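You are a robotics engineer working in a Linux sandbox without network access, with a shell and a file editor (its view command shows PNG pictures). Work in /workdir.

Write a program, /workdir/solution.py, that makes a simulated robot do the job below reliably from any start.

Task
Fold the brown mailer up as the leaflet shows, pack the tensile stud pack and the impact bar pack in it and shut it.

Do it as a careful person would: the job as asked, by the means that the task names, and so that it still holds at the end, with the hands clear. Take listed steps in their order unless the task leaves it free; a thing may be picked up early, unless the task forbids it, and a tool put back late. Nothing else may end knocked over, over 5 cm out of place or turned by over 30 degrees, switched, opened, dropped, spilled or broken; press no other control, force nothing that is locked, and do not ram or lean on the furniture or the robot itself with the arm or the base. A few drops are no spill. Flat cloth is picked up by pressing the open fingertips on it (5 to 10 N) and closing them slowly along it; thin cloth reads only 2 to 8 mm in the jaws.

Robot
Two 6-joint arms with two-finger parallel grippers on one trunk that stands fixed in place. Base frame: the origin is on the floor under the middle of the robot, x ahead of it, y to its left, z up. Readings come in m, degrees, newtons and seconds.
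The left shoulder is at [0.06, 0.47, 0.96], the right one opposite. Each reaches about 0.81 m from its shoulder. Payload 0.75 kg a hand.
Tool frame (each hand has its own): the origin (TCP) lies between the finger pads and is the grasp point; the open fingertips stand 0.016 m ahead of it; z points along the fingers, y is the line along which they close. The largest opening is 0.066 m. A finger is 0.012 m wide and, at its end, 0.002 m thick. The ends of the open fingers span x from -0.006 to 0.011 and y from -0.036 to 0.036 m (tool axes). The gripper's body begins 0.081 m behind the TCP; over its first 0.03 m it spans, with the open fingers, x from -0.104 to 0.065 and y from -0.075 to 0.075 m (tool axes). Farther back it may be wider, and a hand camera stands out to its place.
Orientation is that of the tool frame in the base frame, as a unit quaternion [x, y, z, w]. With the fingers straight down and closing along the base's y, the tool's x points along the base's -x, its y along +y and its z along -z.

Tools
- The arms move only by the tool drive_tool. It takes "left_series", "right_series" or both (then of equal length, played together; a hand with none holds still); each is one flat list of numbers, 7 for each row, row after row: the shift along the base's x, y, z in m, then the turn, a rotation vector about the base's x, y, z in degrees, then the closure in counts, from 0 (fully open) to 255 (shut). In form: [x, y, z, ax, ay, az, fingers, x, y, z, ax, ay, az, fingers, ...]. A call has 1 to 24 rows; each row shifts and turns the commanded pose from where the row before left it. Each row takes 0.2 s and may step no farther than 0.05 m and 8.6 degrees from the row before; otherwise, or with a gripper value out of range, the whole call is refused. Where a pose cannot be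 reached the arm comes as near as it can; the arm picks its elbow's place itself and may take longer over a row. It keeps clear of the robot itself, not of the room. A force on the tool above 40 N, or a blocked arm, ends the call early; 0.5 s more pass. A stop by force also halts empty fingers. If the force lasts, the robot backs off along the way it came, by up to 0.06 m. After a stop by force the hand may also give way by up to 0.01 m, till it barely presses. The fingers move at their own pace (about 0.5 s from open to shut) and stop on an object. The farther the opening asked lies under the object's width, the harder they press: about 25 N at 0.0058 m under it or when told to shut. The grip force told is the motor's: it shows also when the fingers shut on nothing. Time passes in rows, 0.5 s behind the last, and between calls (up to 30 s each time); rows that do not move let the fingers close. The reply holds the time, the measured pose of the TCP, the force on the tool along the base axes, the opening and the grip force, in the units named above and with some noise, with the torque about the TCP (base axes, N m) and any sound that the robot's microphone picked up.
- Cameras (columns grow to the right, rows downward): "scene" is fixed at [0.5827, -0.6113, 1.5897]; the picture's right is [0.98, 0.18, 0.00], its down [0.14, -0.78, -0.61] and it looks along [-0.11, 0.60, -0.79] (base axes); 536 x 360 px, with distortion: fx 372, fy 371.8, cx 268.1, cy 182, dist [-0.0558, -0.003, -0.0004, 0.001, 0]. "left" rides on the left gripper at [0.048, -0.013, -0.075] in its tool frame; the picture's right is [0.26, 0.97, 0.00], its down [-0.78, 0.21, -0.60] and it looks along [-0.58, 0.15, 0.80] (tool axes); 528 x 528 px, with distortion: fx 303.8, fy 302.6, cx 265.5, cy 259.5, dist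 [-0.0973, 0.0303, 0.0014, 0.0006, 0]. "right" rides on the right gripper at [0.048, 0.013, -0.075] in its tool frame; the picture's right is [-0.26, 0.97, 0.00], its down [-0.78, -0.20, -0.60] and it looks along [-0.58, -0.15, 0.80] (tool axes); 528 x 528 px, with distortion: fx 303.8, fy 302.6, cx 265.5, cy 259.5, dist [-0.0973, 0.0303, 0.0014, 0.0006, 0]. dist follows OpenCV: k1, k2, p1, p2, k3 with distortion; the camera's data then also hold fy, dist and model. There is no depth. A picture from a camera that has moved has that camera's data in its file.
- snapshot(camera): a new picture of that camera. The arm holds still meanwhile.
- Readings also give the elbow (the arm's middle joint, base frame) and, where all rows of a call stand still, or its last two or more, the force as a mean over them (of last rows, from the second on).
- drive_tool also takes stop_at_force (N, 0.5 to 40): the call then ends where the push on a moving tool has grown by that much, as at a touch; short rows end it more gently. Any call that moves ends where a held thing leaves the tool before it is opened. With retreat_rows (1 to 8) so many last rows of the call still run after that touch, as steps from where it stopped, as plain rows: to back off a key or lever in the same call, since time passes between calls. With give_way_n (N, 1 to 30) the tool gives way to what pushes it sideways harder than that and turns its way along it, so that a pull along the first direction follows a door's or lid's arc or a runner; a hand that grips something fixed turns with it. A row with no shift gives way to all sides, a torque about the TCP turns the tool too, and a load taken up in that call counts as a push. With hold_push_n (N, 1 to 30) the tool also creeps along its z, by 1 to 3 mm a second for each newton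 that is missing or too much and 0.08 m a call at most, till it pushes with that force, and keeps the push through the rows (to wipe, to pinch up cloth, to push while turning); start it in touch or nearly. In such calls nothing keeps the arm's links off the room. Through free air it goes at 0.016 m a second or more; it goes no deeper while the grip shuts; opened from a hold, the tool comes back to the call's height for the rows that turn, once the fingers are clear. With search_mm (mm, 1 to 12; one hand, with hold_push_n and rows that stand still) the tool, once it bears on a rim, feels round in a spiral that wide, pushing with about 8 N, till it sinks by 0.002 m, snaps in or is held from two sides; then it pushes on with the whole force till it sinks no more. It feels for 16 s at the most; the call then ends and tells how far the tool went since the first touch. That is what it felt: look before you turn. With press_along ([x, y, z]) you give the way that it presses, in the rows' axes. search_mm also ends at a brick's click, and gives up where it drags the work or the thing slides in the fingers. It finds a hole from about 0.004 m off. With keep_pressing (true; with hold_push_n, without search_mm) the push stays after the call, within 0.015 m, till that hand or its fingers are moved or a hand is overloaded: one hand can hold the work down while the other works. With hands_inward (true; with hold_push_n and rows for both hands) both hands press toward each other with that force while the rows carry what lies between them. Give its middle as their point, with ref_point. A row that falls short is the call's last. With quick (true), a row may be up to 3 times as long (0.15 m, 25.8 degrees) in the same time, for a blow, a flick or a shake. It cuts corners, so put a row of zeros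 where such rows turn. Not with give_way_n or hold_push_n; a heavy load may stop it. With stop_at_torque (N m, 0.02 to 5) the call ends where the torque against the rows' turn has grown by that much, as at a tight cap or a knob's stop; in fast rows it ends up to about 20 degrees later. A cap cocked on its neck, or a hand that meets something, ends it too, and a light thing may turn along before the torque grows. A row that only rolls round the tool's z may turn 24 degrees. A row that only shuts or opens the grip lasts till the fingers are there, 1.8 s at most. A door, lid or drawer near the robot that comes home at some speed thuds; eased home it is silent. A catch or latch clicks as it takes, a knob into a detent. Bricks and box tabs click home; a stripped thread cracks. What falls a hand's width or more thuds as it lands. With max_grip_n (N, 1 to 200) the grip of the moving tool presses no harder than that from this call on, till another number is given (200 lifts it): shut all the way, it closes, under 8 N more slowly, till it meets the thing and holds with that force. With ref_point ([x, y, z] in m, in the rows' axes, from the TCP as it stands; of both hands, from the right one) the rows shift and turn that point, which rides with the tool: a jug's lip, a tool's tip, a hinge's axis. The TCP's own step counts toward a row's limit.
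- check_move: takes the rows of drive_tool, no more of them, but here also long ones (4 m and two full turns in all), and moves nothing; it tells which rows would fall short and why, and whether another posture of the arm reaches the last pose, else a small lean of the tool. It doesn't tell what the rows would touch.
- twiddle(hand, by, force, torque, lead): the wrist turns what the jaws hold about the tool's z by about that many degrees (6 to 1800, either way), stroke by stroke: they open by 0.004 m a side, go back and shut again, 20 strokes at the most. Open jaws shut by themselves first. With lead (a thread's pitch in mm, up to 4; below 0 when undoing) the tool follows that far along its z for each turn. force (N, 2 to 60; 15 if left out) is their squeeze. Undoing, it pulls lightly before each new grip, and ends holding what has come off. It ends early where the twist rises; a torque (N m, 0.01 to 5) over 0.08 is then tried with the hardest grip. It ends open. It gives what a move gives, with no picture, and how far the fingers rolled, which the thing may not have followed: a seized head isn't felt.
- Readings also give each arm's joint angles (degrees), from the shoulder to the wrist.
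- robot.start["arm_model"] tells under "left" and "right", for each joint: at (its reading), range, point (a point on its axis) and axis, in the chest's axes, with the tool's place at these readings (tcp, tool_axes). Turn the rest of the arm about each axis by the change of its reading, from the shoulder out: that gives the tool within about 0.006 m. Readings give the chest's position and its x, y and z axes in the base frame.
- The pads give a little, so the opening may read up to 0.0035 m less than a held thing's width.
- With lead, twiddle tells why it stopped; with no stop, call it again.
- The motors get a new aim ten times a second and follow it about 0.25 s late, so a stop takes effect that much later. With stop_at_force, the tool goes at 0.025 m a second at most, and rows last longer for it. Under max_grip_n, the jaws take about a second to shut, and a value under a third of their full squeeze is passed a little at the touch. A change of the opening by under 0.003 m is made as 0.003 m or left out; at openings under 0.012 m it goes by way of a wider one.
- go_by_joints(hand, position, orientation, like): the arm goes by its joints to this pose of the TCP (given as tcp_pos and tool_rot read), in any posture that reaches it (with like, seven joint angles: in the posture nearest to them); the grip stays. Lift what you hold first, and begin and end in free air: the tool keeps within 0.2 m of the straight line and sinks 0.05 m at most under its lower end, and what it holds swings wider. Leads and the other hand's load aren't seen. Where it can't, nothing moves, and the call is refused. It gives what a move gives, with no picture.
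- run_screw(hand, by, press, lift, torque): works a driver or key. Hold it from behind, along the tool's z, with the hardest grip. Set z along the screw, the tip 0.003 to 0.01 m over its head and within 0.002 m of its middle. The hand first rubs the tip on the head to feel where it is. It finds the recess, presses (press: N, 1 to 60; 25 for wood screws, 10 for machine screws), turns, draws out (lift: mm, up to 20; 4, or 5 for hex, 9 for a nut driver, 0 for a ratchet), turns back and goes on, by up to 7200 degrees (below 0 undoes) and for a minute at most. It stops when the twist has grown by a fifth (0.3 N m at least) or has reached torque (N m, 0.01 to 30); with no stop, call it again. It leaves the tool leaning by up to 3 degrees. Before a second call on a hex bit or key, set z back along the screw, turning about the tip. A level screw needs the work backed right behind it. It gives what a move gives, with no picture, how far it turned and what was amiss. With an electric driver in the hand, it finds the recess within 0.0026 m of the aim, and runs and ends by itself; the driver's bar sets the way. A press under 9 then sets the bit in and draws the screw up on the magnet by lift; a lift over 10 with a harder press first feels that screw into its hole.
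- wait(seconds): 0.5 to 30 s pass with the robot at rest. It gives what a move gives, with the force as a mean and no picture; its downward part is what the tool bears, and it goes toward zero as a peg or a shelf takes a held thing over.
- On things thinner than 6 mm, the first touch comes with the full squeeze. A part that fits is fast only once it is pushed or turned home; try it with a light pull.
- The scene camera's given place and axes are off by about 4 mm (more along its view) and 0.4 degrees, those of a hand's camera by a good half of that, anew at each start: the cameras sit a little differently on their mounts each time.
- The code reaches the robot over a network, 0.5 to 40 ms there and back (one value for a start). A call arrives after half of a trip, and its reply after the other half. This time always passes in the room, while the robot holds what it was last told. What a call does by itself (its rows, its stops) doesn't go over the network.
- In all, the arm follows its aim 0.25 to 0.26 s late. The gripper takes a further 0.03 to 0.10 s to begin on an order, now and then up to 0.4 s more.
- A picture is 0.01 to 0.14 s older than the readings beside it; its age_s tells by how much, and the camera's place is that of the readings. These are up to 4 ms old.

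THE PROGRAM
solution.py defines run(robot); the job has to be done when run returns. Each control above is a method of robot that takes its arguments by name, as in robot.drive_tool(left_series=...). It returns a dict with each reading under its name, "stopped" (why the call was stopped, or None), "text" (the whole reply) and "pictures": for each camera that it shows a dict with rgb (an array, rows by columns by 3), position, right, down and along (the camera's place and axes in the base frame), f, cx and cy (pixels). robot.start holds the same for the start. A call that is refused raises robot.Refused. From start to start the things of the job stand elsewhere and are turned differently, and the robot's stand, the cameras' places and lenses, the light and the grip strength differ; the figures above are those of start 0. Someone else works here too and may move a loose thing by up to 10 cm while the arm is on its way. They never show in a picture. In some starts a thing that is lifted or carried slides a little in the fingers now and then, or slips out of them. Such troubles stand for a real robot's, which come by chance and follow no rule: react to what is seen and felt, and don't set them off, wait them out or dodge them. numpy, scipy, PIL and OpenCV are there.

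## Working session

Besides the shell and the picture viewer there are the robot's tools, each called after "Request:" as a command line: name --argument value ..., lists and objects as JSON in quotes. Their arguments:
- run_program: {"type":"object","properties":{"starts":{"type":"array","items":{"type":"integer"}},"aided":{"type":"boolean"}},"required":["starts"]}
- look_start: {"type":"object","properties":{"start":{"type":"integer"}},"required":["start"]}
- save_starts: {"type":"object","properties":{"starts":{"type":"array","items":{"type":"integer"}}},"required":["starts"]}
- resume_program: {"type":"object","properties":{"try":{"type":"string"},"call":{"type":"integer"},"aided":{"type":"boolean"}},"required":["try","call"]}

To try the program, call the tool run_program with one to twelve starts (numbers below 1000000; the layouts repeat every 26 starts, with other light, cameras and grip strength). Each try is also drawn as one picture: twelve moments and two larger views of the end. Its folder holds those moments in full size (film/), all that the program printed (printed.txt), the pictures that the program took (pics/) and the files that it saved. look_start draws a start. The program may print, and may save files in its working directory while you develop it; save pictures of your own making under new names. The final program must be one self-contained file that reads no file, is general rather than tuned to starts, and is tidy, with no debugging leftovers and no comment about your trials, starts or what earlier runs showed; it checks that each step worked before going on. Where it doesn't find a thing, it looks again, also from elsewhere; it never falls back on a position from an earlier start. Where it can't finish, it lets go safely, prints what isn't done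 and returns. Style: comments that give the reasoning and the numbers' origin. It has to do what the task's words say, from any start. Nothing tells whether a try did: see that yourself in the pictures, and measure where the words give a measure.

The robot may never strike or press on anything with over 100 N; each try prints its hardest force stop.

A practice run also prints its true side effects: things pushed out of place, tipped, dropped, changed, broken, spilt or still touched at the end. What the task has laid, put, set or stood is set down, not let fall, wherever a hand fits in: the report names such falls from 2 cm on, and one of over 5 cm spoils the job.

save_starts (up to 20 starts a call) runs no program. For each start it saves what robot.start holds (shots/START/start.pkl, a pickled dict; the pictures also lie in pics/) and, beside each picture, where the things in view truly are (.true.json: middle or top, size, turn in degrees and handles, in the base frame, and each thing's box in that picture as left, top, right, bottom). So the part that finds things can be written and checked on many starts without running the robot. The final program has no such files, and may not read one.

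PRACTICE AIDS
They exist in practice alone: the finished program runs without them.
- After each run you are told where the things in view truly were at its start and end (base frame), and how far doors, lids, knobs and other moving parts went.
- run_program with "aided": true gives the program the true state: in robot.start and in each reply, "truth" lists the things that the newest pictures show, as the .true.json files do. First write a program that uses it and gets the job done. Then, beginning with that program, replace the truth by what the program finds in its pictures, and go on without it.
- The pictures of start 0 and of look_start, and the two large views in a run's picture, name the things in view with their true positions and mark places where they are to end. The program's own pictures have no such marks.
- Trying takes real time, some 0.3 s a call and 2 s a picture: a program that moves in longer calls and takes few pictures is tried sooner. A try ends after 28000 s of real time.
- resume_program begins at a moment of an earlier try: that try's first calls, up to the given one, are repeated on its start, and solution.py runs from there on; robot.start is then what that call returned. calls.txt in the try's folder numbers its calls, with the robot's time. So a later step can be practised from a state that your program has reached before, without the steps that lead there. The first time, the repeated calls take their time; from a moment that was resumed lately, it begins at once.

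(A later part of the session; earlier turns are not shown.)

```bash
cd /workdir; cat dev/job.py dev/look.py dev/stage.py
```

```text
def rest_height(b,p):
    """the height of the middle of a pack that lies flat at p"""
    inside=lambda T,*half:(abs(ap(inv(T),p)[:2])<half).all()
    return b.B0[2,3]+(15.1 if inside(b.board,75,100) else 9.9 if inside(b.B0,92,60) else 7.1 if inside(b.mat,200,200) else 5.1)
def pack_view(b,P):
    a=b.R; T,q,c=view_poses(b,'right',P.T[:3,3],(200,250,300),90); eyes=(T@a.HE)[:,:3,3]; D=eyes-P.T[:3,3]; cams=c+np.linalg.norm(D,axis=1)/40+(np.linalg.norm(D[:,:2],axis=1)/D[:,2])**2*3+abs(q-a.qd).max(1)/50
    travel(b,'right',T[cams.argmin()],66); b.take(b.r.wait(seconds=.5)); return b.snap('right')
def see_pack(b,P,known=True):
    for k in range(not known,3):
        L=P.label()
        if k:
            X=near(b.board,150,4,87,6) if k==1 else grid((230,800,5),(-420,300,5),(0,180,8)); L.T[2,3]=b.B0[2,3]+12; search(L,b.snap('scene'),X,3,24); P.T=L.T
        cam=pack_view(b,P); L=P.label(); search(L,cam,near(L.T,36,3,36,4),2.5,32); L.T[2,3]=rest_height(b,L.T[:3,3]); search(L,cam,near(L.T,12,1.5,6,2),2.5,32); share=refine(L,[cam],(5,5,.5,.3,.3,4),(5,3,2,2))
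        if b.truth:
            t=b.truth[P.name]; T=pose(rot(EZ*t['yaw']),np.array(t['centre'])*1000); dump((cam,P.name,T),f'pack_{b.n}.pkl'); log('  see',P.name[:3],k,'%.2f'%share,T[:3,3].round(),t['yaw'],t['tilt'],'err',(L.T-T)[:3,3].round(1),round(wrap(yaw_of(L.T)-t['yaw'],180),1),'in box',ap(inv(b.B()),T[:3,3]).round(),round(wrap(t['yaw']-yaw_of(b.B()),180)))
            if USE_TRUTH and ((share<.5 and k==2) or (share>.5 and np.linalg.norm((L.T-T)[:3,3])>6)): log('RESCUE pack'); P.T=T; return
        if share>.5: P.T=pose(rot(EZ*yaw_of(L.T)),L.T[:3,3]); return
    raise Stop()
def nudge(b,W):
    R=Hand(b,'right'); R.arrive(W[:2]); R.say('above'); R.follow(W[2:4],v=20); R.say('on'); R.follow(W[4:-2],v=30); R.say('nudged'); R.follow(W[-2:],v=60)
def in_hand(b,P):
    """looks whether the pack is where it should be before or between the fingers, and corrects its pose"""
    cam=b.snap('right'); L=P.label(); share=refine(L,[cam],(4,4,1.5,3,3,3),(25,16,10,6,3,2)); D=L.T-P.T; log('  held %.2f'%share,L.count,round(b.R.w),D[:3,3].round(1),rv(L.T[:3,:3]@P.T[:3,:3].T).round(1),*[('true',(np.array(b.truth[P.name]['centre'])*1000-L.T[:3,3]).round(1),b.truth[P.name]['tilt'])]*bool(b.truth)); dump((cam,P.name,P.T),f'held_{b.n}.pkl')
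    if share>.3: P.T=L.T
    return share>.3
def carry(b,P,W):
    R=Hand(b,'right'); R.arrive(W[:2]); T0=P.T; seen=in_hand(b,P); d=(P.T-T0)[:3,3]*[1,1,0]; P.T=pose(p=d)@T0; need(seen and np.linalg.norm(d)<10); X=pose(p=d)
    R.go(X@W[2].T,v=80); b.settle('right'); pinch(b,'right',10); R.say('grip'); need(abs(R.a.w-P.size[1])<5); y=b.R.T[:3,1]*[1,1,0]; P.T=pose(p=y*(y@(b.R.T-P.T)[:3,3]))@P.T; rel=inv(b.R.T)@P.T
    def check(): P.T=b.R.T@rel; need(abs(R.a.w-P.size[1])<5); in_hand(b,P); return inv(b.R.T)@P.T
    R.go(X@W[3].T,v=60); rel=check(); R.go(*[w.T for w in W[4:10]],v=120); b.settle('right'); R.say('over'); rel=check()
    R.go(W[10].T,v=100); R.go(W[11].T,v=20,hold=1,free=False); R.say('down'); T=b.R.T@rel; P.T=pose(rot(EZ*yaw_of(T)),T[:3,3]); release(b,'right',P.size[1]+7); R.go(W[12].T,v=40)
def push_back(b):
    R=Hand(b,'right'); b.grip('right',255,3); U=ANY[ANY[:,2,2]<-.8]
    S=[At(R.aim,[R.R],pt=R.a.pt)]+[At(p,U,n=EY,cost=(U[:,0,1]*3)**2) for p in((0,-26,36),(0,-31,9),(0,15,9),(0,5,40),(0,0,90))]
    W=R.plan(S,'push',turn=25); R.follow(W[1:3],free=True); R.follow(W[3:4],v=25); R.follow(W[4:],free=True)
def in_box(b,P): p=ap(inv(b.B0),P.cloud); return (abs(p[:,:2])<(93,63)).all() and p[:,2].max()<42
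def fetch(b,P,G,o):
    """packs the pack if the mailer is ready for it; before that, only brings it to where it can be taken then"""
    R=Hand(b,'right'); travel(b,'left',PARK['left'])
    for k in range(6):
        see_pack(b,P,P.seen); P.seen=True; P.packed=len(b.latched)==2 and in_box(b,P)
        if P.packed: return
        if not o.packed and (k==0 or kind=='nudge' or Q is o): see_pack(b,o,o.seen); o.seen=True
        kind,Q,W,T,c,low=choose_move(b,P,G,[o]); log('move',kind,Q.name,round(c),low,T[:3,3].round(),round(yaw_of(T))); need(c<200)
        if kind=='in' and len(b.latched)<2: P.handy=True; return
        if kind=='nudge': nudge(b,W); P.T=T; continue
        carry(b,Q,W); Q.moves+=1
        if kind=='in' and P is b.packs[0]: P.packed=True; push_back(b); P.T=b.B0@pose(p=[0,35,10])
        else: R.go(R.T(R.aim+EZ*70))
def wings(b):
    L,R=Hand(b,'left'),Hand(b,'right'); L.names=R.names=('wingL','wingR','lid','back','tuck')
    def let_go(s,sx): release(b,s.h); p=s.aim-s.R[:,2]*30; s.go(s.T(p),s.T(p+(sx*35,0,10)),s.T(p+(sx*45,0,70)),v=60)
    WL=L.plan(wing_way(b,'L',b.ang['lid']),'wing',avoid=(),same=True); WR=R.plan(wing_way(b,'R',-2),'wing',avoid=(),same=True)
    L.arrive(WL[:2]); glance(b,'right'); L.follow(WL[2:3],80,free=True); b.settle('left'); pinch(b,'left'); L.say('pinched'); L.follow(WL[3:6],v=40); b.ang['lid']=-2; L.say('up',True)
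    R.arrive(WR[:3]); pinch(b,'right'); R.say('pinched')
    b.go(left=[w.T for w in WL[6:16]],right=[w.T for w in WR[6:16]],v=40,w=25,free=False); b.ang.update(lid=46,wingL=90,wingR=90); L.dwell(10); let_go(L,-1); L.say('L free',True)
    W=L.plan(lid_way(b,-10,75,(47,54,61,68)),'lid'); L.arrive(W[:2]); L.follow(W[2:3],v=25,hold=2); let_go(R,1); R.say('R free',True)
    L.follow(W[3:],v=40,hold=2); L.dwell(25); L.say('held',True); b.ang['lid']=52; L.follow(W[-2:0:-1],loaded=False,v=50); L.leave(); look(b,lid=(-10,75),tuck=(-14,14),wingL=(0,96,4),wingR=(0,96,4))
def tuck(b):
    L,R=Hand(b,'left'),Hand(b,'right'); L.names=R.names=('wingL','wingR','lid','back','tuck'); t0=b.ang['tuck']; T=[]
    if t0<35: T=R.plan(tuck_way(b,'R'),'tuck',avoid=(),same=True); b.ang['tuck']=50
    C=R.plan(corner_way(b,1),'corner',avoid=(),same=True); b.ang['tuck']=t0
    S=L.plan(backstop_way(b),'stop',avoid=volume(b,'right',T+C),same=True); L.arrive(S[:2]); glance(b,'right'); L.follow(S[2:],v=20,hold=1); L.say('stop'); b.holder=('left',0)
    if T:
        R.arrive(T[:3]); pinch(b,'right'); R.say('pinched'); R.follow(T[4:10],w=30); R.say('bent',True)
        R.dwell(10); R.follow(T[10:12]); release(b,'right'); b.ang['tuck']=50; R.follow(T[13:],v=60,free=True); R.look(lid=(36,70),tuck=(0,80)); b.mark('creased')
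    C=R.plan(corner_way(b,1),'corner',same=True); R.arrive(C[:2])
    R.trace(C[2:],v=30,tag='corner',snap=(3,6,9)); R.dwell(15); R.say('dwelt',True)
    b.ang.update(lid=73,tuck=100); R.leave(); L.leave(); look(b,lid=(40,94),tuck=(20,116,3))
def press_home(b):
    L=Hand(b,'left'); L.names=('wingL','wingR','lid','back','tuck','front')
    W=L.plan(lid_way(b,0,95,(b.ang['lid'],82,91),4),'lid'); L.arrive(W[:2]); L.follow(W[2:],v=25,hold=2)
    L.to(L.p,f=-EZ*8,hold=3); L.dwell(25); b.ang.update(lid=91,tuck=89); b.pressed=True; L.leave(); look(b,lid=(60,96,1))
STAGES=['loosen','back','front','sides','close']
def position(b,stage):
    for _ in range(4):
        W=choose_pose(b,STAGES[STAGES.index(stage):])
        if not W: break
        log('position',stage,[(*map(round,T[:2,3]),round(yaw_of(T))) for T in W]); (move_box if b.ang['back']>60 else shift)(b,W[0])
def withdraw(b):
    b.holder=None
    for h in HANDS:
        s=Hand(b,h); s.a.qd=s.a.q.copy(); s.a.f=O; b.drive({h:[s.a.send()]})
        if s.a.pinching: release(b,h,min(66,s.a.w+12))
        try: s.leave()
        except (Stop,RuntimeError): log('withdraw',*where())
    D=b.busy and b.busy[0][:5]=='outer' and Side(b.busy[0][-1])
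    if D and b.ang[b.busy[0]]>80: look(b,slack=18,either=(D.rolled,D.sprung))
    else: look(b,slack=18,**{n:(b.ang[n]-40,b.ang[n]+40,3) for n in b.busy})
def step(b,name,stage,busy,done,op,tries=4,needed=True):
    tried=False; b.ease=1.
    for k in range(tries):
        if done(): break
        tried=True; b.mark(name); log('=====',name,k)
        try: b.busy=(); stage and position(b,stage); b.busy=busy; op()
        except (Stop,RuntimeError): log('FAILED',*where()); withdraw(b)
    tried and log('DONE' if done() else 'GAVE UP',name,{k:round(v) for k,v in (b.true or b.ang).items() if k in busy or k in('front','back','lid')}); need(done() or not needed)
def job(b,last=''):
    A=lambda n:b.ang[n]; eared=lambda:max(A(e+k) for e in('fear','bear') for k in'LR')>40; T,I=b.packs
    steps=[('loosen','loosen',('front',),lambda:A('front')>7,lambda:loosen_front(b)),('back','back',('back','lid'),lambda:A('back')>70 or eared(),lambda:raise_back(b)),('front','front',('front',),lambda:A('front')>72 or eared(),lambda:raise_front(b))]
    steps+=[('ears'+k,'sides',('fear'+k,'bear'+k),lambda k=k:min(A('fear'+k),A('bear'+k))>=75,lambda k=k:fold_ears(b,k)) for k in'RL']+[('side'+k,'sides',Side(k).names,lambda k=k:k in b.latched,lambda k=k:latch_side(b,k)) for k in'RL']
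    get={T:lambda:fetch(b,T,pose(p=[0,-5,10]),I),I:lambda:fetch(b,I,pose(rot(EZ*90),[30,-19,10]),T)}
    steps=[('ready '+P.name[:3],None,(),lambda P=P:P.handy or A('back')>30,get[P],2,False) for P in sorted(b.packs,key=lambda P:np.linalg.norm(P.T[:3,3]-SH['right']))]+steps
    steps+=[(P.name[:3],'close',(),lambda P=P:P.packed,get[P]) for P in b.packs]
    steps+=[('wings','close',('lid','wingL','wingR'),lambda:A('lid')>42 and min(A('wingL'),A('wingR'))>60,lambda:(look(b),wings(b))),('tuck','close',('lid','tuck'),lambda:A('tuck')>80,lambda:tuck(b)),('press','close',('lid',),lambda:b.pressed and A('lid')+A('back')>172,lambda:press_home(b))]
    for s in steps:
        step(b,*s)
        if s[0]==last: break
    b.mark('end')
def begin(robot):
    b=Bot(robot); survey(b); b.packs=[Pack(n,b.board) for n in KINDS]
    for P in b.packs: see_pack(b,P,False); P.seen=True
    look(b); return b
VIEWS=all_orientations(66,11,30); USE_TRUTH=False; RECORD=True
def view_poses(b,h,target,far,floor=80,avoid=None):
    """tool poses from which the camera sees the target in the part of its picture that the fingers leave free, with joint angles and cost"""
    a=b.A[h]; T=np.concatenate([At(target,VIEWS,pt=ap(a.HE,unit((0,-.3,1))*d)).T for d in far]); T=T[T[:,2,3]>b.B0[2,3]+floor]
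    m,q,k=margins(b,h,T,66,card(b.B0,b.ang),avoid=avoid,keep=np.zeros(len(T))); m['body']=np.minimum(m['body'],m['finger'])-20; return T[k],q,penalty(m)
def view_cost(b,cam,focus):
    """how uncertain this view leaves the mailer's pose and the hinges in focus"""
    m=sights(Mailer(b.B0,b.ang),cam)
    if m is None: return 99.
    J=m['J'][:,[0,1,5]+[6+HINGES.index(n) for n in focus]]; var=np.diag(np.linalg.inv((J.T*np.where(m['rim'],1,.2)/9)@J+np.eye(J.shape[1])/25)); return np.log1p(var/np.r_[.3,.3,.05,[.5]*len(focus)])@np.r_[1,1,1,[3]*len(focus)]
def home(b,h,focus=()):
    """the hand waits on its own side, jaws open, looking at the mailer"""
    a=b.A[h]; T,q,c=view_poses(b,h,ap(b.B0,(0,25,35)),(300,370),110); c=c+np.linalg.norm(T[:,:3,3]-PARK[h][:3,3],axis=1)/40+(abs(q-a.qd)*[1,1,1,1,1,.7]).max(1)/50; eyes=(T@a.HE)[:,:3,3]; picks=[]; left=c.copy()
    for _ in range(12):
        i=left.argmin(); picks.append((c[i]+view_cost(b,b.eye(h,T[i]),focus),i)); left[np.linalg.norm(eyes-eyes[i],axis=1)<50]+=3; left[i]=np.inf
    travel(b,h,T[min(picks)[1]],66)
def track(M,cams,ranges={},loose={},slack=10,either=()):
    """fits the mailer to the pictures; the hinges in ranges may be anywhere within theirs"""
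    M.hidden=[n for n in ranges if not either]+[n for e in either for n in e]; refine(M,cams,flat(slack,slack/3),(9,6,4,3),loose); M.hidden=[]
    def borne_out(e): M.ang.update(e); return support(M,cams,next(iter(e)),2.5)
    if either: S=[borne_out(e) for e in either]; log('   either',np.round(S)); M.ang.update(either[np.argmax(S)])
    if either and np.argmax(S): ranges={**ranges,**{n:(t-24,t+24) for n,t in either[np.argmax(S)].items()}}
    for n in HINGES:
        if n in ranges: scan(M,cams,n,*ranges[n])
    return refine(M,cams,flat(3,1),(4,3,2,2),{**loose,**dict.fromkeys(ranges,5.)})
def glance(b,h):
    """makes sure that the mailer still lies where it was seen"""
    cams=[b.snap(h),b.snap('scene')]; M=Mailer(b.B0.copy(),dict(b.ang)); share=refine(M,cams,flat(4,1.5),(5,3,2),dict.fromkeys(HINGES,1.)); D=inv(b.B0)@M.T
    log(b.n,'glance %.2f'%share,M.count,M.seen,D[:2,3].round(1),round(yaw_of(D),1)); need(M.seen<40 or (share>.3 and np.linalg.norm(D[:2,3])<5 and abs(yaw_of(D))<2.5))
def look(b,hands=HANDS,move=True,slack=10,focus=(),loose={},either=(),**ranges):
    if move:
        for h in hands: home(b,h,[*ranges,*focus])
    b.take(b.r.wait(seconds=.5)); cams=[b.snap(c) for c in(*hands,'scene')]; M=Mailer(b.B0.copy(),dict(b.ang))
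    loose={**{n:2. for n in HINGES if not(n[-1] in b.latched and n[:4]!='wing')},**loose}
    if RECORD: dump((cams,b.B0,b.ang,ranges,loose,slack,b.truth and b.B(),b.true),f'look_{b.n}.pkl')
    if slack>10: search(M,cams[-1],near(M.T,slack,6,slack*.6,3),6)
    share=track(M,cams,ranges,loose,either=either)
    if share<.35:
        log('lost',round(share,2)); M=Mailer(b.B0.copy(),dict(b.ang)); search(M,cams[-1],near(M.T,130,8,48,4),7); share=track(M,cams,ranges,loose,either=either)
    if b.truth: D=inv(b.B())@M.T; log(b.n,'look %.2f'%share,M.count,'err',D[:2,3].round(1),round(yaw_of(D),1),{n:(round(b.true[n]),round(M.ang[n]-b.true[n])) for n in HINGES if n in ranges or abs(M.ang[n]-b.true[n])>3})
    else: log(b.n,'look %.2f'%share,M.count,M.T[:2,3].round(1),round(yaw_of(M.T),1),{n:round(M.ang[n]) for n in HINGES if n in ranges or abs(M.ang[n]-b.ang[n])>2})
    if b.truth and USE_TRUTH:
        bad=[n for n in HINGES if abs(M.ang[n]-b.true[n])>7 and not(n[-1] in b.latched and n[:4]!='wing')]; far=np.linalg.norm(D[:2,3])>4 or abs(yaw_of(D))>2
        if bad or far: log('RESCUE',bad,far)
        b.ang={**M.ang,**{n:b.true[n] for n in bad}}; b.B0=b.B() if far else M.T
    else: b.B0,b.ang=M.T,M.ang
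def find_blank(cam,z):
    M=flat_blank(pose(rot(-45*EZ),(330,100,z))); score=search(M,cam,grid((190,480,11),(-60,330,11),(-130,50,4)),9); return M.T if score>.4 and refine(M,[cam],flat(20),(5,3,2,2))>.4 else None
def find_surroundings(b,cam):
    z=b.B0[2,3]; mat=Shape(V(400,400),(-.5,1,-.5),.12,pose(p=(0,0,z-1.4))); search(mat,cam,near(b.B0,200,10,0,1)*[1,1,0]+[0,0,-45],9,80); search(mat,cam,near(mat.T,20,5,15,3),7,80); refine(mat,[cam],flat(20),(4,3,2))
    board=Shape(V(150,200),(1,-.5,-.5),.16,pose(p=(0,0,z+6.6))); X=grid((350,830,9),(-420,170,9),(0,180,6)); score=search(board,cam,X[ap(inv(mat.T),X*[1,1,0])[:,0]>220],8,60); refine(board,[cam],flat(20),(4,3,2))
    surroundings(b,mat.T,board.T@pose(p=EZ*4)); log('mat',mat.T[:2,3].round(),round(yaw_of(mat.T)),'board %.2f'%score,board.T[:2,3].round(),round(yaw_of(board.T)))
def calibration_views(b,h,n=9):
    """views that differ as much as they can in the joints' angles, in a handy order"""
    T,q,c=view_poses(b,h,ap(b.B0,(-30 if h=='left' else 30,30,0)),(200,260,320),65); c=c+(over(abs(q[:,3]),0,100)+over(q[:,2],0,138)+over(q[:,1],-12,99))/3; D=(T@b.A[h].HE)[:,:3,3]-b.B0[:3,3]; c=c+over(D[:,2]/np.linalg.norm(D,axis=1),.45,1)*50+over(T[:,0,3],190,999)/5; ok=c<c.min()+3; T,q=T[ok],q[ok]; u=q/[25,20,25,40,30,80]; gap=np.linalg.norm(u-u.mean(0),axis=1); picks=[]
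    while len(picks)<n and gap.max()>0:
        i=gap.argmax(); m=sights(flat_blank(b.B0),b.eye(h,T[i])); d=np.linalg.norm(u-u[i],axis=1)
        if m and len(m['u'])>130: picks.append(i); gap=np.minimum(gap,d)
        else: gap[d<.4]=0
    at=b.A[h].qd
    while picks: i=min(picks,key=lambda i:abs(q[i]-at).max()); picks.remove(i); at=q[i]; yield T[i]
def survey(b):
    b.B0=place(330,100,-45); b.sync('left'); b.sync('right'); b.go(**PARK)
    for attempt in range(3):
        cam=b.snap('scene'); B=find_blank(cam,b.B0[2,3]); need(B is not None); b.B0=B; find_surroundings(b,cam); views=[]
        for h in HANDS:
            for T in calibration_views(b,h):
                try: travel(b,h,T,66,60)
                except Stop: continue
                b.take(b.r.wait(seconds=.5)); M=sight_blank(b.snap(h),B)
                if M: views.append(M)
            travel(b,h,PARK[h],66,60)
        cam=b.snap('scene'); M=flat_blank(B); share=refine(M,[cam],flat(3,1),(3,2)); log('views',len(views),'unmoved %.2f'%share,(M.T-B)[:2,3])
        if share>.4 and np.linalg.norm((M.T-B)[:2,3])<3 and all(sum(v.cam.name==h for v in views)>5 for h in HANDS): break
    else: raise Stop()
    known=False; fit,X,e=calibrate(b.A,views,b.B(),(.1,.1,.1,.05)) if known else calibrate(b.A,views,B)
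    if e.max()>6: fit,X,e=calibrate(b.A,[v for v,x in zip(views,e) if x<6],X,*[(.1,.1,.1,.05)]*bool(known))
    log('cal',np.sort(e)[[len(e)//2,-2,-1]].round(1),X[:3,3].round(1),round(yaw_of(X),1),b.truth and (X-b.B())[:3,3].round(1))
    if RECORD: dump((views,b.A,B,b.truth and b.B()),'cal.pkl')
    for h,a in b.A.items(): a.off,a.HE,stand=fit[h]; a.ch=a.told.moved(stand); log('  ',h,a.off.round(1),(ap(stand,SH[h])-SH[h]).round(1),rv(stand[:3,:3]).round(1))
    b.B0=X; refine(M,[cam],(10,10,10,.4,.4,1),(3,2,2)); b.scene=X@inv(M.T)@b.scene; cam.T=b.scene@cam.T0; find_surroundings(b,cam)
def over(v,lo,hi): return np.maximum(np.maximum(lo-v,v-hi),0)
STAGE=dict(via=lambda x,y,a:(over(x,260,395)/10)**2+(over(y,10,200)/10)**2,
    loosen=lambda x,y,a:0*x,
    back=lambda x,y,a:(over(x,240,385)/10)**2+(over(y,10,235)/10)**2+(over(a,-66,-8)/3)**2,
    front=lambda x,y,a:(over(x,335,390)/8)**2+(over(y,10,210)/12)**2+(over(a,-66,-46)/3)**2+(over(x+y+3*a,0,344)/15)**2,
    sides=lambda x,y,a:(over(x,345,385)/10)**2+(over(y,25,120)/10)**2+(over(a,-94,-85)/2)**2,
    close=lambda x,y,a:(over(x,365,385)/12)**2+(over(y,35,62)/10)**2+(over(a,-88,-80)/3)**2)
def pose_row(T): return V(*T[:2,3],yaw_of(T))[None]
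def footprint(ang):
    T=panel_poses(I4,ang); P=np.vstack([ap(T[n],panel_points(PANELS[n]['poly'],18.,999.)) for n in NAMES]); return P[P[:,2]<25]*[1,1,0]
def laid(X,P):
    c,s=np.cos(np.radians(X[:,2:])),np.sin(np.radians(X[:,2:])); return np.stack([X[:,:1]+c*P[:,0]-s*P[:,1],X[:,1:2]+s*P[:,0]+c*P[:,1],0*c*P[:,0]+750],-1)
def board_gap(b,X,P): Q=laid(X,P); return np.min([gap_box(Q,T,h+EZ*20,0).min(1) for T,h in lying(b)],0)
def plate_gap(X,wall):
    P=np.vstack([card(I4,{wall:t},[wall[0]+'earL']) for t in range(30,150,6)]); P=P[P[:,2]>27]; return laid(X,P[cv2.convexHull(P[:,:2].astype(np.float32),returnPoints=False)[:,0]])[...,0].min(1)-180
def pose_cost(b,X,stage):
    """how badly the mailer lies at X (rows of x, y, yaw) for a stage"""
    on_mat=lambda *P:ap(inv(b.mat),laid(X,V(*P)))[...,:2]; c=STAGE[stage](*X.T)
    c=c+(over(on_mat((98,-61),(-98,-61))[...,1].min(1),-265,999)/15)**2+(over(on_mat((60,0),(-60,0))[...,1].min(1),-215,999)/10)**2+(over(abs(on_mat((0,0))[:,0]).max(1),0,160)/25)**2
    rim=lambda *P:(abs(abs(on_mat(*P)).max(2)-193)<11).sum(1)*1.5
    if stage=='loosen':
        P=[(x,-120) for x in(75,40,-40,-75)]; Q=laid(X,V(*P)); c=(np.minimum((over(on_mat(*P)[...,1],-999,-221)/3)**2,7)+(over(Q[...,0]-.3*np.maximum(Q[...,1],0),205,999)/5)**2).min(1)+pose_cost(b,X,'back')
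    elif stage=='back': c=c+(over(on_mat((-112,225))[:,0,1],-999,118)/5)**2+(over(plate_gap(X,'back'),-8,999)/10)**2
    else: c=c+(over(on_mat((-137,140),(137,140))[...,1].max(1),-999,215 if stage=='front' else 170)/10)**2
    if stage=='front': c=c+(over(plate_gap(X,'front'),8,999)/2)**2+(over(board_gap(b,X,V((80,-135))),25,999)/8)**2
    if stage=='sides': c=c+rim((222,0),(-222,0))+(over(board_gap(b,X,V((235,0))),30,999)/10)**2
    return c
LOW,STEP,SIZE=V(235,5,-98),V(10,10,4),(18,24,23)
def choose_pose(b,stages):
    """where the mailer should lie for the first of these stages (and the later ones, if that costs little), and the way there"""
    X0=V(*b.B0[:2,3],yaw_of(b.B0)); P=footprint(b.ang); X=LOW+STEP*np.indices(SIZE).reshape(3,-1).T; gap0=board_gap(b,X0[None],P)[0]
    gap=np.concatenate([board_gap(b,x,P) for x in np.array_split(X,20)]); least=min(gap0-1.5,10)
    cost=lambda X:pose_cost(b,X,stages[0])+sum(np.minimum(pose_cost(b,X,s),3)*.6 for s in stages[1:])
    far=lambda A,B:np.linalg.norm((A-B)*[1,1,2.5],axis=-1); c=cost(X)+(over(gap,20,999)/8)**2+100*(gap<5)+2+far(X,X0)/150; stay=cost(X0[None])[0]+(over(gap0,12,999)/8)**2*(b.ang['back']>60)
    def clear(A,B):
        Q=A+(B-A)*np.linspace(.1,1,10)[:,None,None]; return ndimage.map_coordinates(gap.reshape(SIZE),np.moveaxis((Q-LOW)/STEP,-1,0),order=1,mode='nearest').min(0)>=least
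    M=X[clear(X0,X)&(pose_cost(b,X,'via')<2)]
    for i in np.argsort(c)[:300]:
        if c[i]>=stay: break
        if clear(X0,X[i][None])[0]: return [place(*X[i])]
        via=M[clear(M,X[i])]
        if len(via): return [place(*via[(far(via,X0)+far(via,X[i])).argmin()]),place(*X[i])]
    return []
```

```bash
cd /workdir; cat dev/plan2.py dev/packs.py
```

```text
def spin(axis,deg):
    K=np.cross(np.eye(3),axis); t=np.radians(deg)[...,None,None]; return np.eye(3)+np.sin(t)*K+(1-np.cos(t))*(K@K)
def arc(c,r,th,out,up=EZ,off=0.):
    t=np.radians(th); e=np.cos(t)*out+np.sin(t)*up; n=np.sin(t)*out-np.cos(t)*up; return np.asarray(c,float)+r*e+off*n
def place(x,y,yaw): return pose(rot([0,0,yaw]),[x,y,741.4])
class Reach:
    def __init__(s,ch):
        T,p,a=ch.fk(np.zeros(6),True); s.ch=ch; s.S=p[1]; s.a=a; s.R0=T[:3,:3]; s.w=ap(inv(T),p[4]); s.er=np.cross(a[1],EZ)
        s.L=np.linalg.norm([p[2]-p[1],p[4]-p[2]],axis=1); s.p0=[np.arctan2(-d[2],d@s.er) for d in(p[2]-p[1],p[4]-p[2])]
        s.E=np.column_stack([a[3],a[4],np.cross(a[3],a[4])])
    def __call__(s,T):
        W=T[:,:3,:3]@s.w+T[:,:3,3]; d=W-s.S; x,y=d@s.er,d@s.a[1]; az=np.degrees(np.arctan2(y,x)); r=np.hypot(x,y); D=np.hypot(r,d[:,2]); l1,l2=s.L
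        pit=np.arctan2(-d[:,2],r); p1=pit-np.arccos(np.clip((D*D+l1*l1-l2*l2)/(2*D*l1),-1,1)); p2=pit+np.arccos(np.clip((D*D+l2*l2-l1*l1)/(2*D*l2),-1,1))
        q2=np.degrees(p1-s.p0[0]); q23=np.degrees(p2-s.p0[1]); A=spin(EZ,az); M=s.E.T@np.swapaxes(A@spin(s.a[1],q23),1,2)@T[:,:3,:3]@s.R0.T@s.E
        q=np.column_stack([az*s.a[0][2],q2,q23-q2,*np.degrees([np.arctan2(M[:,1,0],-M[:,2,0]),np.arccos(np.clip(M[:,0,0],-1,1)),np.arctan2(M[:,0,1],M[:,0,2])])])
        elbow=s.S+l1*(np.cos(p1)[:,None]*(A@s.er)-np.sin(p1)[:,None]*EZ)
        return q,W,elbow,l1+l2-D
FINGER=np.array([(4.5,1.5,12,4),(4.5,4,-2,9),(2,9,-22,15),(-12,13,-46,15),(12,13,-46,15),(0,13,-66,20)],float)
BODY=np.array([(0,y,-88,24) for y in(-56,-20,20,56)]+[(48,0,-77,22),(-45,0,-108,30),(-78,0,-108,30),(0,0,-120,34),(0,0,-160,36),(0,0,-200,36)],float)
FOREARM=np.array([.17,.34,.5,.67,.84,1]); RAD=np.r_[FINGER[:,3],FINGER[:,3],BODY[:,3],[32]*6]; NF=2*len(FINGER)
BOXES=np.array([(0,0,-87.5,25,75,12.5),(45,0,-77,20,28,15),(-64.5,0,-110,39.5,28,29.5),(0,0,-165,32,36,65)],np.float32)
CORNERS=np.array([(x,y,16.) for x in(0,9.5) for y in(-2,2)])
def balls(a,T,w):
    q,W,E,slack=Reach(a.ch)(T); F=FINGER[:,:3]+[0,w/2,0]; C=np.vstack([F,F*[1,-1,1],BODY[:,:3]])
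    return np.concatenate([C@np.swapaxes(T[:,:3,:3],1,2)+T[:,None,:3,3],W[:,None]+(E-W)[:,None]*FOREARM[:,None]],1),q,slack
def gap_box(P,T,half,rad=RAD):
    d=abs((P-T[:3,3])@T[:3,:3])-half; return np.linalg.norm(np.maximum(d,0),axis=-1)+np.minimum(d.max(-1),0)-rad
def hand_gaps(T,w,P):
    """least distances of the points P from the fingers and from the gripper's body, for each pose"""
    if not len(P): return np.full((2,len(T)),99.)
    P=P[np.linalg.norm(P-T[:,:3,3].mean(0),axis=1)<290]
    if not len(P): return np.full((2,len(T)),99.)
    R=T[:,:3,:3].astype(np.float32); P=(P-T[0,:3,3]).astype(np.float32); o=np.einsum('ni,nij->jn',T[:,:3,3]-T[0,:3,3],T[:,:3,:3]).astype(np.float32)
    x,y,z=[R[:,:,k]@P.T-o[k][:,None] for k in range(3)]; y=abs(y); t=y-np.float32(w/2); a=16-z; f=np.maximum(-t,-a)
    for g in((t-2-.39*a)/1.073,(x-10-.27*a)/1.036,(-x-.5-.42*a)/1.085,np.maximum(t,abs(x))-27,a-97): np.maximum(f,g,out=f)
    body=np.min([np.maximum(np.maximum(abs(x-c[0])-c[3],y-c[4]),abs(z-c[2])-c[5]).min(1) for c in BOXES],0)
    return np.array([f.min(1),body])
def panel_points(poly,step=7.,grid=16.):
    P=[a+(b-a)*u for a,b in zip(poly,np.roll(poly,-1,0)) for u in np.arange(0,1,1/np.ceil(np.linalg.norm(b-a)/step))]; lo,hi=poly.min(0),poly.max(0)
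    P+=[(x,y) for x in np.arange(lo[0]+grid/2,hi[0],grid) for y in np.arange(lo[1]+grid/2,hi[1],grid) if cv2.pointPolygonTest(poly.astype(np.float32),(x,y),True)>4]
    return np.c_[P,np.zeros(len(P))]
CLOUD={n:panel_points(p['poly']) for n,p in PANELS.items()}
def card(B,ang,names=HINGES):
    T=panel_poses(np.eye(4),ang); P=np.vstack([np.zeros((0,3))]+[ap(T[n],CLOUD[n]) for n in names]); return ap(B,P[P[:,2]>4])
PLATE=(pose(p=[30,0,800]),np.array([150,600,30.]))
EASY=dict(mount=30,elbow=10,reach=30,limit=12,wrist=20,plate=25,table=15,things=25,hands=35,body=25,finger=9,touch=12)
def penalty(m): return sum(10*(np.maximum(1-v/EASY[k],0))**2+100*(v<-5*(k=='finger')) for k,v in m.items())
def margins(b,h,T,w,cloud,touch=(),avoid=None,keep=None,things=None):
    a=b.A[h]; P,q,slack=balls(a,T,w); lim=a.ch.lim; qq=q-a.off
    m=dict(mount=(np.linalg.norm(P[:,:-3,:2]-SH[h][:2],axis=2)-RAD[:-3]).min(1)-80,elbow=160-q[:,2],reach=slack-12,limit=np.minimum(qq-lim[:,0],lim[:,1]-qq).min(1)-2,wrist=q[:,4]-10,plate=gap_box(P,*PLATE).min(1)-3,table=(P[:,NF:,2]-RAD[NF:]).min(1)-b.B0[2,3])
    things=(standing(b)+lying(b) if b.things else ()) if things is None else things
    if things: m['things']=np.min([gap_box(P,*t).min(1) for t in things],0)
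    k=np.arange(len(T))
    def prune(n):
        nonlocal k,m,P
        if keep is not None and len(k)>n: i=np.argsort(penalty(m)+keep[k])[:n]; k=k[i]; P=P[i]; m={n_:v[i] for n_,v in m.items()}
    prune(1500)
    if avoid is None: o=b.A[OTHER[h]]; avoid=swept(o,[(o.goal,o.width)])
    if len(avoid):
        Q=P.reshape(-1,3); d=np.sqrt(np.maximum((Q*Q).sum(1)[:,None]+(avoid[:,:3]**2).sum(1)-2*Q@avoid[:,:3].T,0))-avoid[:,3]; m['hands']=(d.min(1).reshape(len(P),-1)-RAD).min(1)
    prune(900); f,body=hand_gaps(T[k],w,cloud)-1.4; ft,bt=hand_gaps(T[k],w,touch)-1.4
    m.update(finger=f,body=np.minimum(body,bt)-2,touch=ft+12)
    return m,q[k],k
OTHER=dict(left='right',right='left')
def swept(a,poses):
    S=np.vstack([np.c_[balls(a,T[None],w)[0][0],RAD] for T,w in poses]); return S[np.unique(np.round(S/[14,14,14,6]),axis=0,return_index=True)[1]]
def all_orientations(top=72,step=9,roll=15):
    R=[]
    for l in range(0,top+1,step):
        n=max(1,round(360*np.sin(np.radians(l))/step))
        for az in np.arange(n)*360/n: R.append(rot(hor(az+90)*l)@spin(EZ,np.arange(0,360,roll))@DOWN)
    return np.concatenate(R)
ANY=all_orientations()
def tilted(out,lean,side,flip): return rot(np.cross(EZ,out)*lean)@rot(out*side)@frame(-EZ,out*flip)
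class At:
    """one waypoint with its choice of tool orientations, in the box frame"""
    def __init__(s,p,R=ANY,w=0.,pt=TIP,n=None,cost=0.,ang={},touch=(),skip=(),back=0.,f=(0,0,0),things=None,B=None):
        s.R=R=np.asarray(R); s.w=w; s.ang=ang; s.touch=touch; s.skip=skip; s.f=np.asarray(f,float); s.things=things; s.cost=cost+np.zeros(len(R)); s.pt=np.broadcast_to(np.asarray(pt,float),(len(R),3))
        s.p=np.asarray(p,float)-back*R[:,:,2]
        if n is not None: s.p=s.p-np.outer((np.einsum('nij,kj,i->nk',R,CORNERS-TIP,n)).max(1),n)
        s.T=np.tile(np.eye(4),(len(R),1,1)); s.T[:,:3,:3]=R; s.T[:,:3,3]=s.p-np.einsum('nij,nj->ni',R,s.pt); s.B=B
class Way:
    """the chosen pose of a waypoint"""
    @property
    def T(s): return (s.b.B0 if s.B is None else s.B)@s.local
    def __init__(s,b,at,i): s.b=b; s.B=at.B; s.local=at.T[i]; s.R=at.R[i]; s.p=at.p[i]; s.pt=at.pt[i]; s.w=at.w; s.f=at.f; s.ang=at.ang; s.i=i
def plan(b,h,S,tag='',avoid=None,extra=(),turn=30.,stiff=1.,strict=True,same=False):
    """the chain of orientations through the waypoints S that keeps best clear and turns least"""
    def scene(s):
        B=b.B0 if s.B is None else s.B; ang={**b.ang,**s.ang}; names=[n for n in HINGES if n not in s.touch and n not in s.skip]
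        M=b.B0 if B is I4 else B; return B,np.vstack([card(M,ang,names),*extra]),card(M,ang,s.touch)
    C=[scene(s) for s in S]; L=[]; picks=[]
    if same:
        bound=sum(penalty(margins(b,h,B@s.T,s.w,(),(),(),None,s.things)[0])+s.cost for s,(B,_,_) in zip(S,C)); order=np.argsort(bound); total=np.inf
        for k in np.array_split(order,len(order)//400+1):
            if bound[k[0]]>=min(total,150) and picks: break
            M=[margins(b,h,B@s.T[k],s.w,cloud,touch,avoid,None,s.things) for s,(B,cloud,touch) in zip(S,C)]; c=sum(penalty(m)+s.cost[k] for s,(m,_,_) in zip(S,M))+sum(200*(abs(u[1]-v[1]).max(1)>60) for u,v in zip(M,M[1:])); i=c.argmin()
            if c[i]<total: total=c[i]; picks=[(k[i],q[i],{n:v[i] for n,v in m.items()}) for m,q,_ in M]
    else:
        for s,(B,cloud,touch) in zip(S,C):
            m,q,k=margins(b,h,B@s.T,s.w,cloud,touch,avoid,s.cost,s.things); c=penalty(m)+s.cost[k]; R=s.R[k].reshape(-1,9); prev=None
            if L:
                c0,q0,R0=L[-1][:3]; d=np.degrees(np.arccos(np.clip((R@R0.T-1)/2,-1,1))); dq=np.max([abs(q[:,j,None]-q0[:,j]) for j in(3,5)],0)
                t=c0+200*(dq>60)+stiff*(d/12)**2+(dq/40)**2+200*(d>turn); prev=t.argmin(1); c=c+t.min(1)
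            L.append((c,q,R,prev,k,m))
        i=L[-1][0].argmin(); total=L[-1][0][i]
        for c,q,R,prev,k,m in L[::-1]:
            picks.insert(0,(k[i],q[i],{n:v[i] for n,v in m.items()})); i=i if prev is None else prev[i]
    out=[]; low={}
    for s,(B,_,_),(i,q,m) in zip(S,C,picks):
        out.append(Way(b,s,i)); out[-1].q=q; out[-1].low={n:round(v) for n,v in m.items() if v<EASY[n]*.6}
        for n,v in m.items(): low[n]=min(low.get(n,99),v)
    b.last=total; b.low={k:round(v) for k,v in low.items() if v<EASY[k]*.6}
    if tag: log('plan',tag,h,round(total),b.low)
    if strict and total>=100+10*len(S): raise Stop()
    return out
def travel(b,h,T,w=None,v=55.,extra=()):
    if b.A[h].lost: b.sync(h)
    a=b.A[h]; rc=Reach(a.ch); q0=a.qd+a.off; q1=a.ch.ik(T,rc(T[None])[0][0])[0]; cloud=np.vstack([card(b.B0,b.ang),*extra]); w0=a.width; w=w0 if w is None else w; best=None
    def lifted(T,z,pull):
        p=T[:3,3]; return rc(pose(T[:3,:3],p+[0,0,z]+pull*unit((SH[h]-p)*[1,1,0]))[None])[0][0]
    for cost,z,pull in((0,0,0),(1,60,0),(2,60,80),(2.5,130,40),(3,130,140),(4,200,120),(4.5,60,200),(5,260,200)):
        K=[q0,q1] if z==0 else [q0,lifted(a.goal,z,pull),lifted(T,z,pull),q1]; Q=[]
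        for qa,qb in zip(K,K[1:]):
            n=int((abs(qb-qa)*[1.9,1.9,1.5,1.2,1.2,1]).max()/(v/5)*1.3)+1; Q+=list(qa+(qb-qa)*((np.arange(n)+1)/n)[:,None])
        m,*_=margins(b,h,np.array([a.ch.fk(q) for q in Q]),max(w,w0),cloud); m['body']=np.minimum(m['body'],m.pop('finger')); c=penalty(m).max()+cost
        if not best or c<best[0]: best=(c,Q,m)
        if best[0]<=cost+.5: break
    if best[0]>8: log('travel',h,{k:round(x.min()) for k,x in best[2].items() if x.min()<EASY[k]*.6})
    a.g=cnt(w); rows=[]
    Q=[q0]+best[1]
    for q in Q[1:-1]+[Q[-2]+(Q[-1]-Q[-2])*u for u in(.55,.85,1)]:
        q=q-a.off; A,C=a.ch.fk(a.qd),a.ch.fk(q); n=int(max(np.linalg.norm((A-C)[:3,3])/40,np.linalg.norm(rv(A[:3,:3].T@C[:3,:3]))/7))+1; qa=a.qd
        rows+=[a.rowq(qa+(q-qa)*(k+1)/n) for k in range(n)]
    b.drive({h:rows}); a.learn()
KINDS={'tensile stud pack':(V(110,42,17),V(98.5,30.7),(1,-1,0)),'impact bar pack':(V(62,48,17),V(55.8,35.3),(1,0,-1))}; PADS=V(4.5,0,11)
class Pack:
    packed=handy=False; moves=0
    def __init__(s,name,T): s.name=name; s.size=KINDS[name][0]; s.T=T; s.seen=False
    def near_end(s):
        """the pack as it is grasped off its middle, towards the robot"""
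        c=copy.copy(s); d=min(s.size[0]/2-16,20); c.T=s.T@pose(p=-EX*d*np.sign(s.T[:3,0]@(s.T[:3,3]-SH['right']))); c.size=s.size+EX*2*d; return c
    def label(s,T=None): return Label(*KINDS[s.name][1:],.3,(s.T if T is None else T).copy(),8.5)
    @property
    def points(s): return np.stack(np.meshgrid(*[np.linspace(-d/2,d/2,int(d/9)+2) for d in s.size]),-1).reshape(-1,3)
    @property
    def cloud(s): return ap(s.T,s.points)
    @property
    def solid(s): return s.T,s.size/2
def yaw_of(T): return np.degrees(np.arctan2(T[1,0],T[0,0]))
def wrap(a,span=360): return (a+span/2)%span-span/2
LEANS=range(-50,51,5)
def grasp_turn(l,t,f): return rot(EX*t)@rot(EY*l)@frame(-EZ,EY*f)
def standing(b): return [b.things['leaflet']]
def lying(b): return [b.things['board']]+[P.solid for P in b.packs if P.seen and not P.packed]
def carry_way(b,pack,goal,via,high):
    """pick the pack, carry it level at the height high by way of via, and set it on goal; poses are in the base frame"""
    d=wrap(yaw_of(goal)-yaw_of(pack.T),180); C=[((l,t,f),d+k) for l in LEANS for t in(-8,-4,0,4,8) for f in(1,-1) for k in(-180,0,180) if abs(d+k)<200]; w=pack.size[1]
    A=rot(EZ*yaw_of(pack.T)); R0=np.array([A@grasp_turn(*g) for g,_ in C]); R1=np.array([A@grasp_turn(g[0],0,g[2]) for g,_ in C]); turn=np.array([t for _,t in C])
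    l,t=np.array([g[:2] for g,_ in C]).T; cost=(l/25)**2+(t/4)**2+(turn/150)**2
    def at(p,R,w,**k): return At(p,R,w,PADS,B=I4,things=standing(b),**k)
    p=pack.T[:3,3]+np.outer(abs(t)/8,EZ*1.5)-EZ*.5; q=goal[:3,3]-EZ*.5; up=lambda p,z:p*[1,1,0]+EZ*z; R2=spin(EZ,turn)@R1
    S=[at(p,R0,66,back=75),at(p,R0,66,back=30),at(p,R0,66,cost=cost),at(p+EZ*min(25,high-pack.T[2,3]),R0,w)]
    S+=[at(up(p+(via-p)*u,high),spin(EZ,turn*max(u-.2,0)/.8)@R1,w) for u in(.2,.4,.6,.8,1)]
    return S+[at(up(q,high),R2,w),at(q+EZ*8,R2,w),at(q,R2,w+7),at(q+EZ*24,R2,w+7)]
def overhang(R,n,depth):
    """how far shut fingers, their lowest corner depth under an edge, reach along -n from their tip at the height of that edge"""
    C=R@(CORNERS-TIP).T; D=R@np.array([(u,v,-1) for u in(-.42,.27) for v in(-.39,.39)]).T; low=C[:,2].min(1); rise=(low+depth)[:,None]-C[:,2]
    return np.where(rise>0,-np.minimum(n@C,n@C+(n@D)*rise/np.maximum(D[:,2],.15)),-99).max(1),low
class Nudge:
    """a push on one side of a pack near a corner; it turns the pack about a point beyond its middle"""
    def __init__(s,pack,k,side,end,angle):
        s.pack=pack; s.angle=angle; p=pack.T[:3,3]; s.n=pack.T[:3,k]*side; u=pack.T[:3,1-k]*end; arm=pack.size[1-k]/2-11; radius=.5*np.hypot(*pack.size[:2])
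        s.point=p+u*arm+s.n*pack.size[k]/2+EZ*pack.size[2]/2; s.centre=p-u*radius**2/arm; s.axis=np.cross(s.n,u)
    def X(s,share=1.): return about(s.centre,s.axis*s.angle*share)
    @property
    def result(s): return s.X()@s.pack.T
    def way(s,b):
        R=ANY[ANY[:,2,2]<-np.cos(np.radians(55))]
        def at(share,gap=0,up=0):
            X=s.X(share); n=X[:3,:3]@s.n; depth=np.interp(R[:,:,2]@n,(.4,.8),(10,5)); out,low=overhang(R,n,depth)
            return At(ap(X,s.point)+np.outer(out+gap,n)+np.outer(up-depth-low,EZ),R,B=I4,things=standing(b),cost=(1+R[:,2,2])*3,f=b.B0[:3,:3].T@(-2*EZ-1.5*n)*(gap==0))
        return [at(0,1,55),at(0,4,16),at(0,4),*[at(u) for u in(0,.25,.5,.75,1)],at(1,3,16),at(1,1,55)]
def grasp_costs(b,p,yaw,things,tilts=(0,)):
    """cost of each lean and flip of the grasp, for packs lying at these places"""
    G=np.array([grasp_turn(l,t,f) for l in LEANS for f in(1,-1) for t in tilts]); R=spin(EZ,np.asarray(yaw,float))[:,None]@G; T=np.tile(I4,(*R.shape[:2],1,1)); T[...,:3,:3]=R; T[...,:3,3]=p[:,None]-R@PADS+EZ*10
    T=T.reshape(-1,4,4); c=np.full(len(T),999.); i=np.where(Reach(b.R.ch)(T)[3]>15)[0]
    if len(i): c[i]=penalty(margins(b,'right',T[i],66,(),(),(),None,things)[0])
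    return (c.reshape(len(p),-1,len(tilts))+(np.array(tilts)/4)**2).min(2)+np.repeat((np.array(LEANS)/35)**2,2)
def free_places(b,pack,p,yaw,solids):
    """which of these places have room for the pack, wholly on the board or wholly off it, and its height there"""
    C=pack.points; C=C[C[:,2]>5]; C=C@np.swapaxes(spin(EZ,np.asarray(yaw,float)),1,2)+p[:,None]; tall=lambda T,h:gap_box(C,T,h+EZ*99,0).min(1)
    on=(abs(ap(inv(b.board),p)[:,:2])<V(75,100)-20).all(1); ok=on|(tall(b.board,V(75,100,0))>8); m=ap(inv(b.mat),p)
    return ok&(m[:,1]>-215)&(m[:,1]<100)&(m[:,0]<560)&np.all([tall(*s)>0 for s in solids],0),np.where(on,756.5,np.where((abs(m[:,:2])<200).all(1),748.5,746.5))
def box_solids(b): return [] if b.ang['back']<60 else [(b.B0,V(100,63,60)),(b.B0@pose(rot(EX*(b.ang['back']+b.ang['lid'])),[0,62,59])@pose(p=[0,86,0]),V(137,86,2))]
def lane(pack):
    """the room that the hand needs where it has to lean far to reach a pack"""
    d=(SH['right']-pack.T[:3,3])*[1,1,0]; far=np.interp(beyond_reach(pack.T),(-50,-20),(0,1)); return pose(frame(EZ,d),pack.T[:3,3]+unit(d)*70*far),V(45,80,0)*far
def as_built(b):
    """the scene as it will be when the packs go in"""
    if len(b.latched)==2: return b
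    c=copy.copy(b); c.B0=place(378,51,-85); c.ang={**dict.fromkeys(HINGES,90.),'lid':-20.,'tuck':0.,'wingL':0.,'wingR':0.}; return c
def regrasp_place(b,pack,goal,other):
    """places that the pack can be carried to now, and from which it can later be carried on to its goal"""
    later=as_built(b); p=np.array([(x,y,752.) for x in range(380,641,20) for y in range(-380,-59,20)]); p=p[np.linalg.norm((p-SH['right'])[:,:2],axis=1)<640]; yaw=np.tile(np.arange(0,180,20.),len(p)); p=np.repeat(p,9,0)
    keep=[(b.B0,V(125,85,0))] if later is b else [(b.B0,V(245,145,0)),(later.B0,V(255,95,0))]; keep.append((later.B0@pose(p=EY*130),V(150,110,0)))
    ok,z=free_places(b,pack,p,yaw,keep+[s for o in other for s in((o.T,o.size/2+V(8,22,0)),lane(o))]); p[:,2]=z; p,yaw=p[ok],yaw[ok]
    if not len(p): return []
    c=np.concatenate([grasp_costs(b,p[i],yaw[i],box_solids(later)) for i in np.array_split(np.arange(len(p)),len(p)//150+1)]); c0=grasp_costs(b,pack.T[None,:3,3],[yaw_of(pack.T)],box_solids(b),(-8,-4,0,4,8))[0]
    both=lambda u:np.minimum((c+u).min(1),(c+u[::-1]).min(1)); total=both(c0)+np.minimum(both(goal),40)+np.linalg.norm(p-pack.T[:3,3],axis=1)/60; out=[]
    while len(out)<6 and total.min()<130:
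        i=total.argmin(); out.append(pose(rot(EZ*yaw[i]),p[i])); total[i]=999; total+=3*(abs(yaw-yaw[i])<1)
    return out
def goal_costs(b,pack,goal,other):
    R=np.array([rot(EZ*yaw_of(goal))@grasp_turn(l,0,f) for l in LEANS for f in(1,-1)]); T=At(goal[:3,3],R,pt=PADS).T
    return penalty(margins(b,'right',T,pack.size[1]+7,np.vstack([card(b.B0,b.ang),*[o.cloud for o in other]]),(),(),None,())[0])
def beyond_reach(T):
    """by how much a pack lies too far out to be grasped; the hand reaches farthest where it can lean along the pack"""
    d=(T[:3,3]-SH['right'])*[1,1,0]; return np.linalg.norm(d)+120*(unit(d)@T[:3,1])**2-728
def best_nudge(b,pack,other):
    options=[]; best=None
    for N in(Nudge(pack,k,side,end,a) for k in(0,1) for side in(1,-1) for end in(1,-1) for a in(12,22,32,45)):
        T=N.result; ok,z=free_places(b,pack,T[None,:3,3],[yaw_of(T)],[(b.B0,V(110,70,0))]); bump=max([0]+[-gap_box(ap(N.X(u),pack.cloud),*o.solid,0).min() for o in other for u in(.5,1)])
        if beyond_reach(T)<beyond_reach(pack.T)-8: options.append((max(beyond_reach(T),-60)+N.angle/4+2*bump+100*(not ok[0] or abs(z[0]-T[2,3])>5),N))
    for c,N in sorted(options,key=lambda o:o[0]):
        if best and c>best[0]: break
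        W=plan(b,'right',N.way(b),turn=15,strict=False,avoid=(),extra=[o.cloud for o in other])
        if not best or c+b.last/3<best[0]: best=(c+b.last/3,b.last,N,W,b.low)
    return best and best[1:]
def choose_move(b,pack,goal,other):
    """the next thing to do so that the pack gets to its goal in the box"""
    later=as_built(b); goal=later.B0@goal
    def carrying(b,P,G,via,high,rest):
        W=plan(b,'right',carry_way(b,P,G,via,high),same=True,strict=False,avoid=(),extra=[o.cloud for o in rest]); return b.last,b.low,W
    def packing(P): return carrying(later,P,goal,ap(later.B0,[190,-20,0]),b.B0[2,3]+85,other)
    def aside(pack,rest,wish,then):
        P=pack.near_end() if beyond_reach(pack.T)>-5 else pack; options=[]
        for G in regrasp_place(b,P,wish-wish.min(),rest):
            c,low,W=carrying(b,P,G,G[:3,3],max(G[2,3],pack.T[2,3])+24,rest)
            if c>80: continue
            moved=copy.copy(pack); moved.T=G; options.append((then(moved),('aside',pack,W,G,c,low)))
            if options[-1][0]<45: break
        return min(options,key=lambda o:o[0],default=(999,None))
    c,low,W=packing(pack); direct=('in',pack,W,goal,c,low)
    if c<(70 if later is b else 45) or (pack.moves>1 and c<100): return direct
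    after,move=aside(pack,other,goal_costs(later,pack,goal,other),lambda P:packing(P)[0])
    if after<min(c-10,100): return move
    if c<100: return direct
    push=best_nudge(b,pack,other) if beyond_reach(pack.T)>-60 else None
    if (not push or push[0]>100) and not other[0].packed and other[0].moves<2 and np.linalg.norm((pack.T-other[0].T)[:3,3])<160:
        clear=aside(other[0],[pack],np.zeros(2*len(LEANS)),lambda P:0)[1]
        if clear: return clear
    if push and push[0]<200: return 'nudge',pack,push[2],push[1].result,push[0],push[3]
    return move or direct
```

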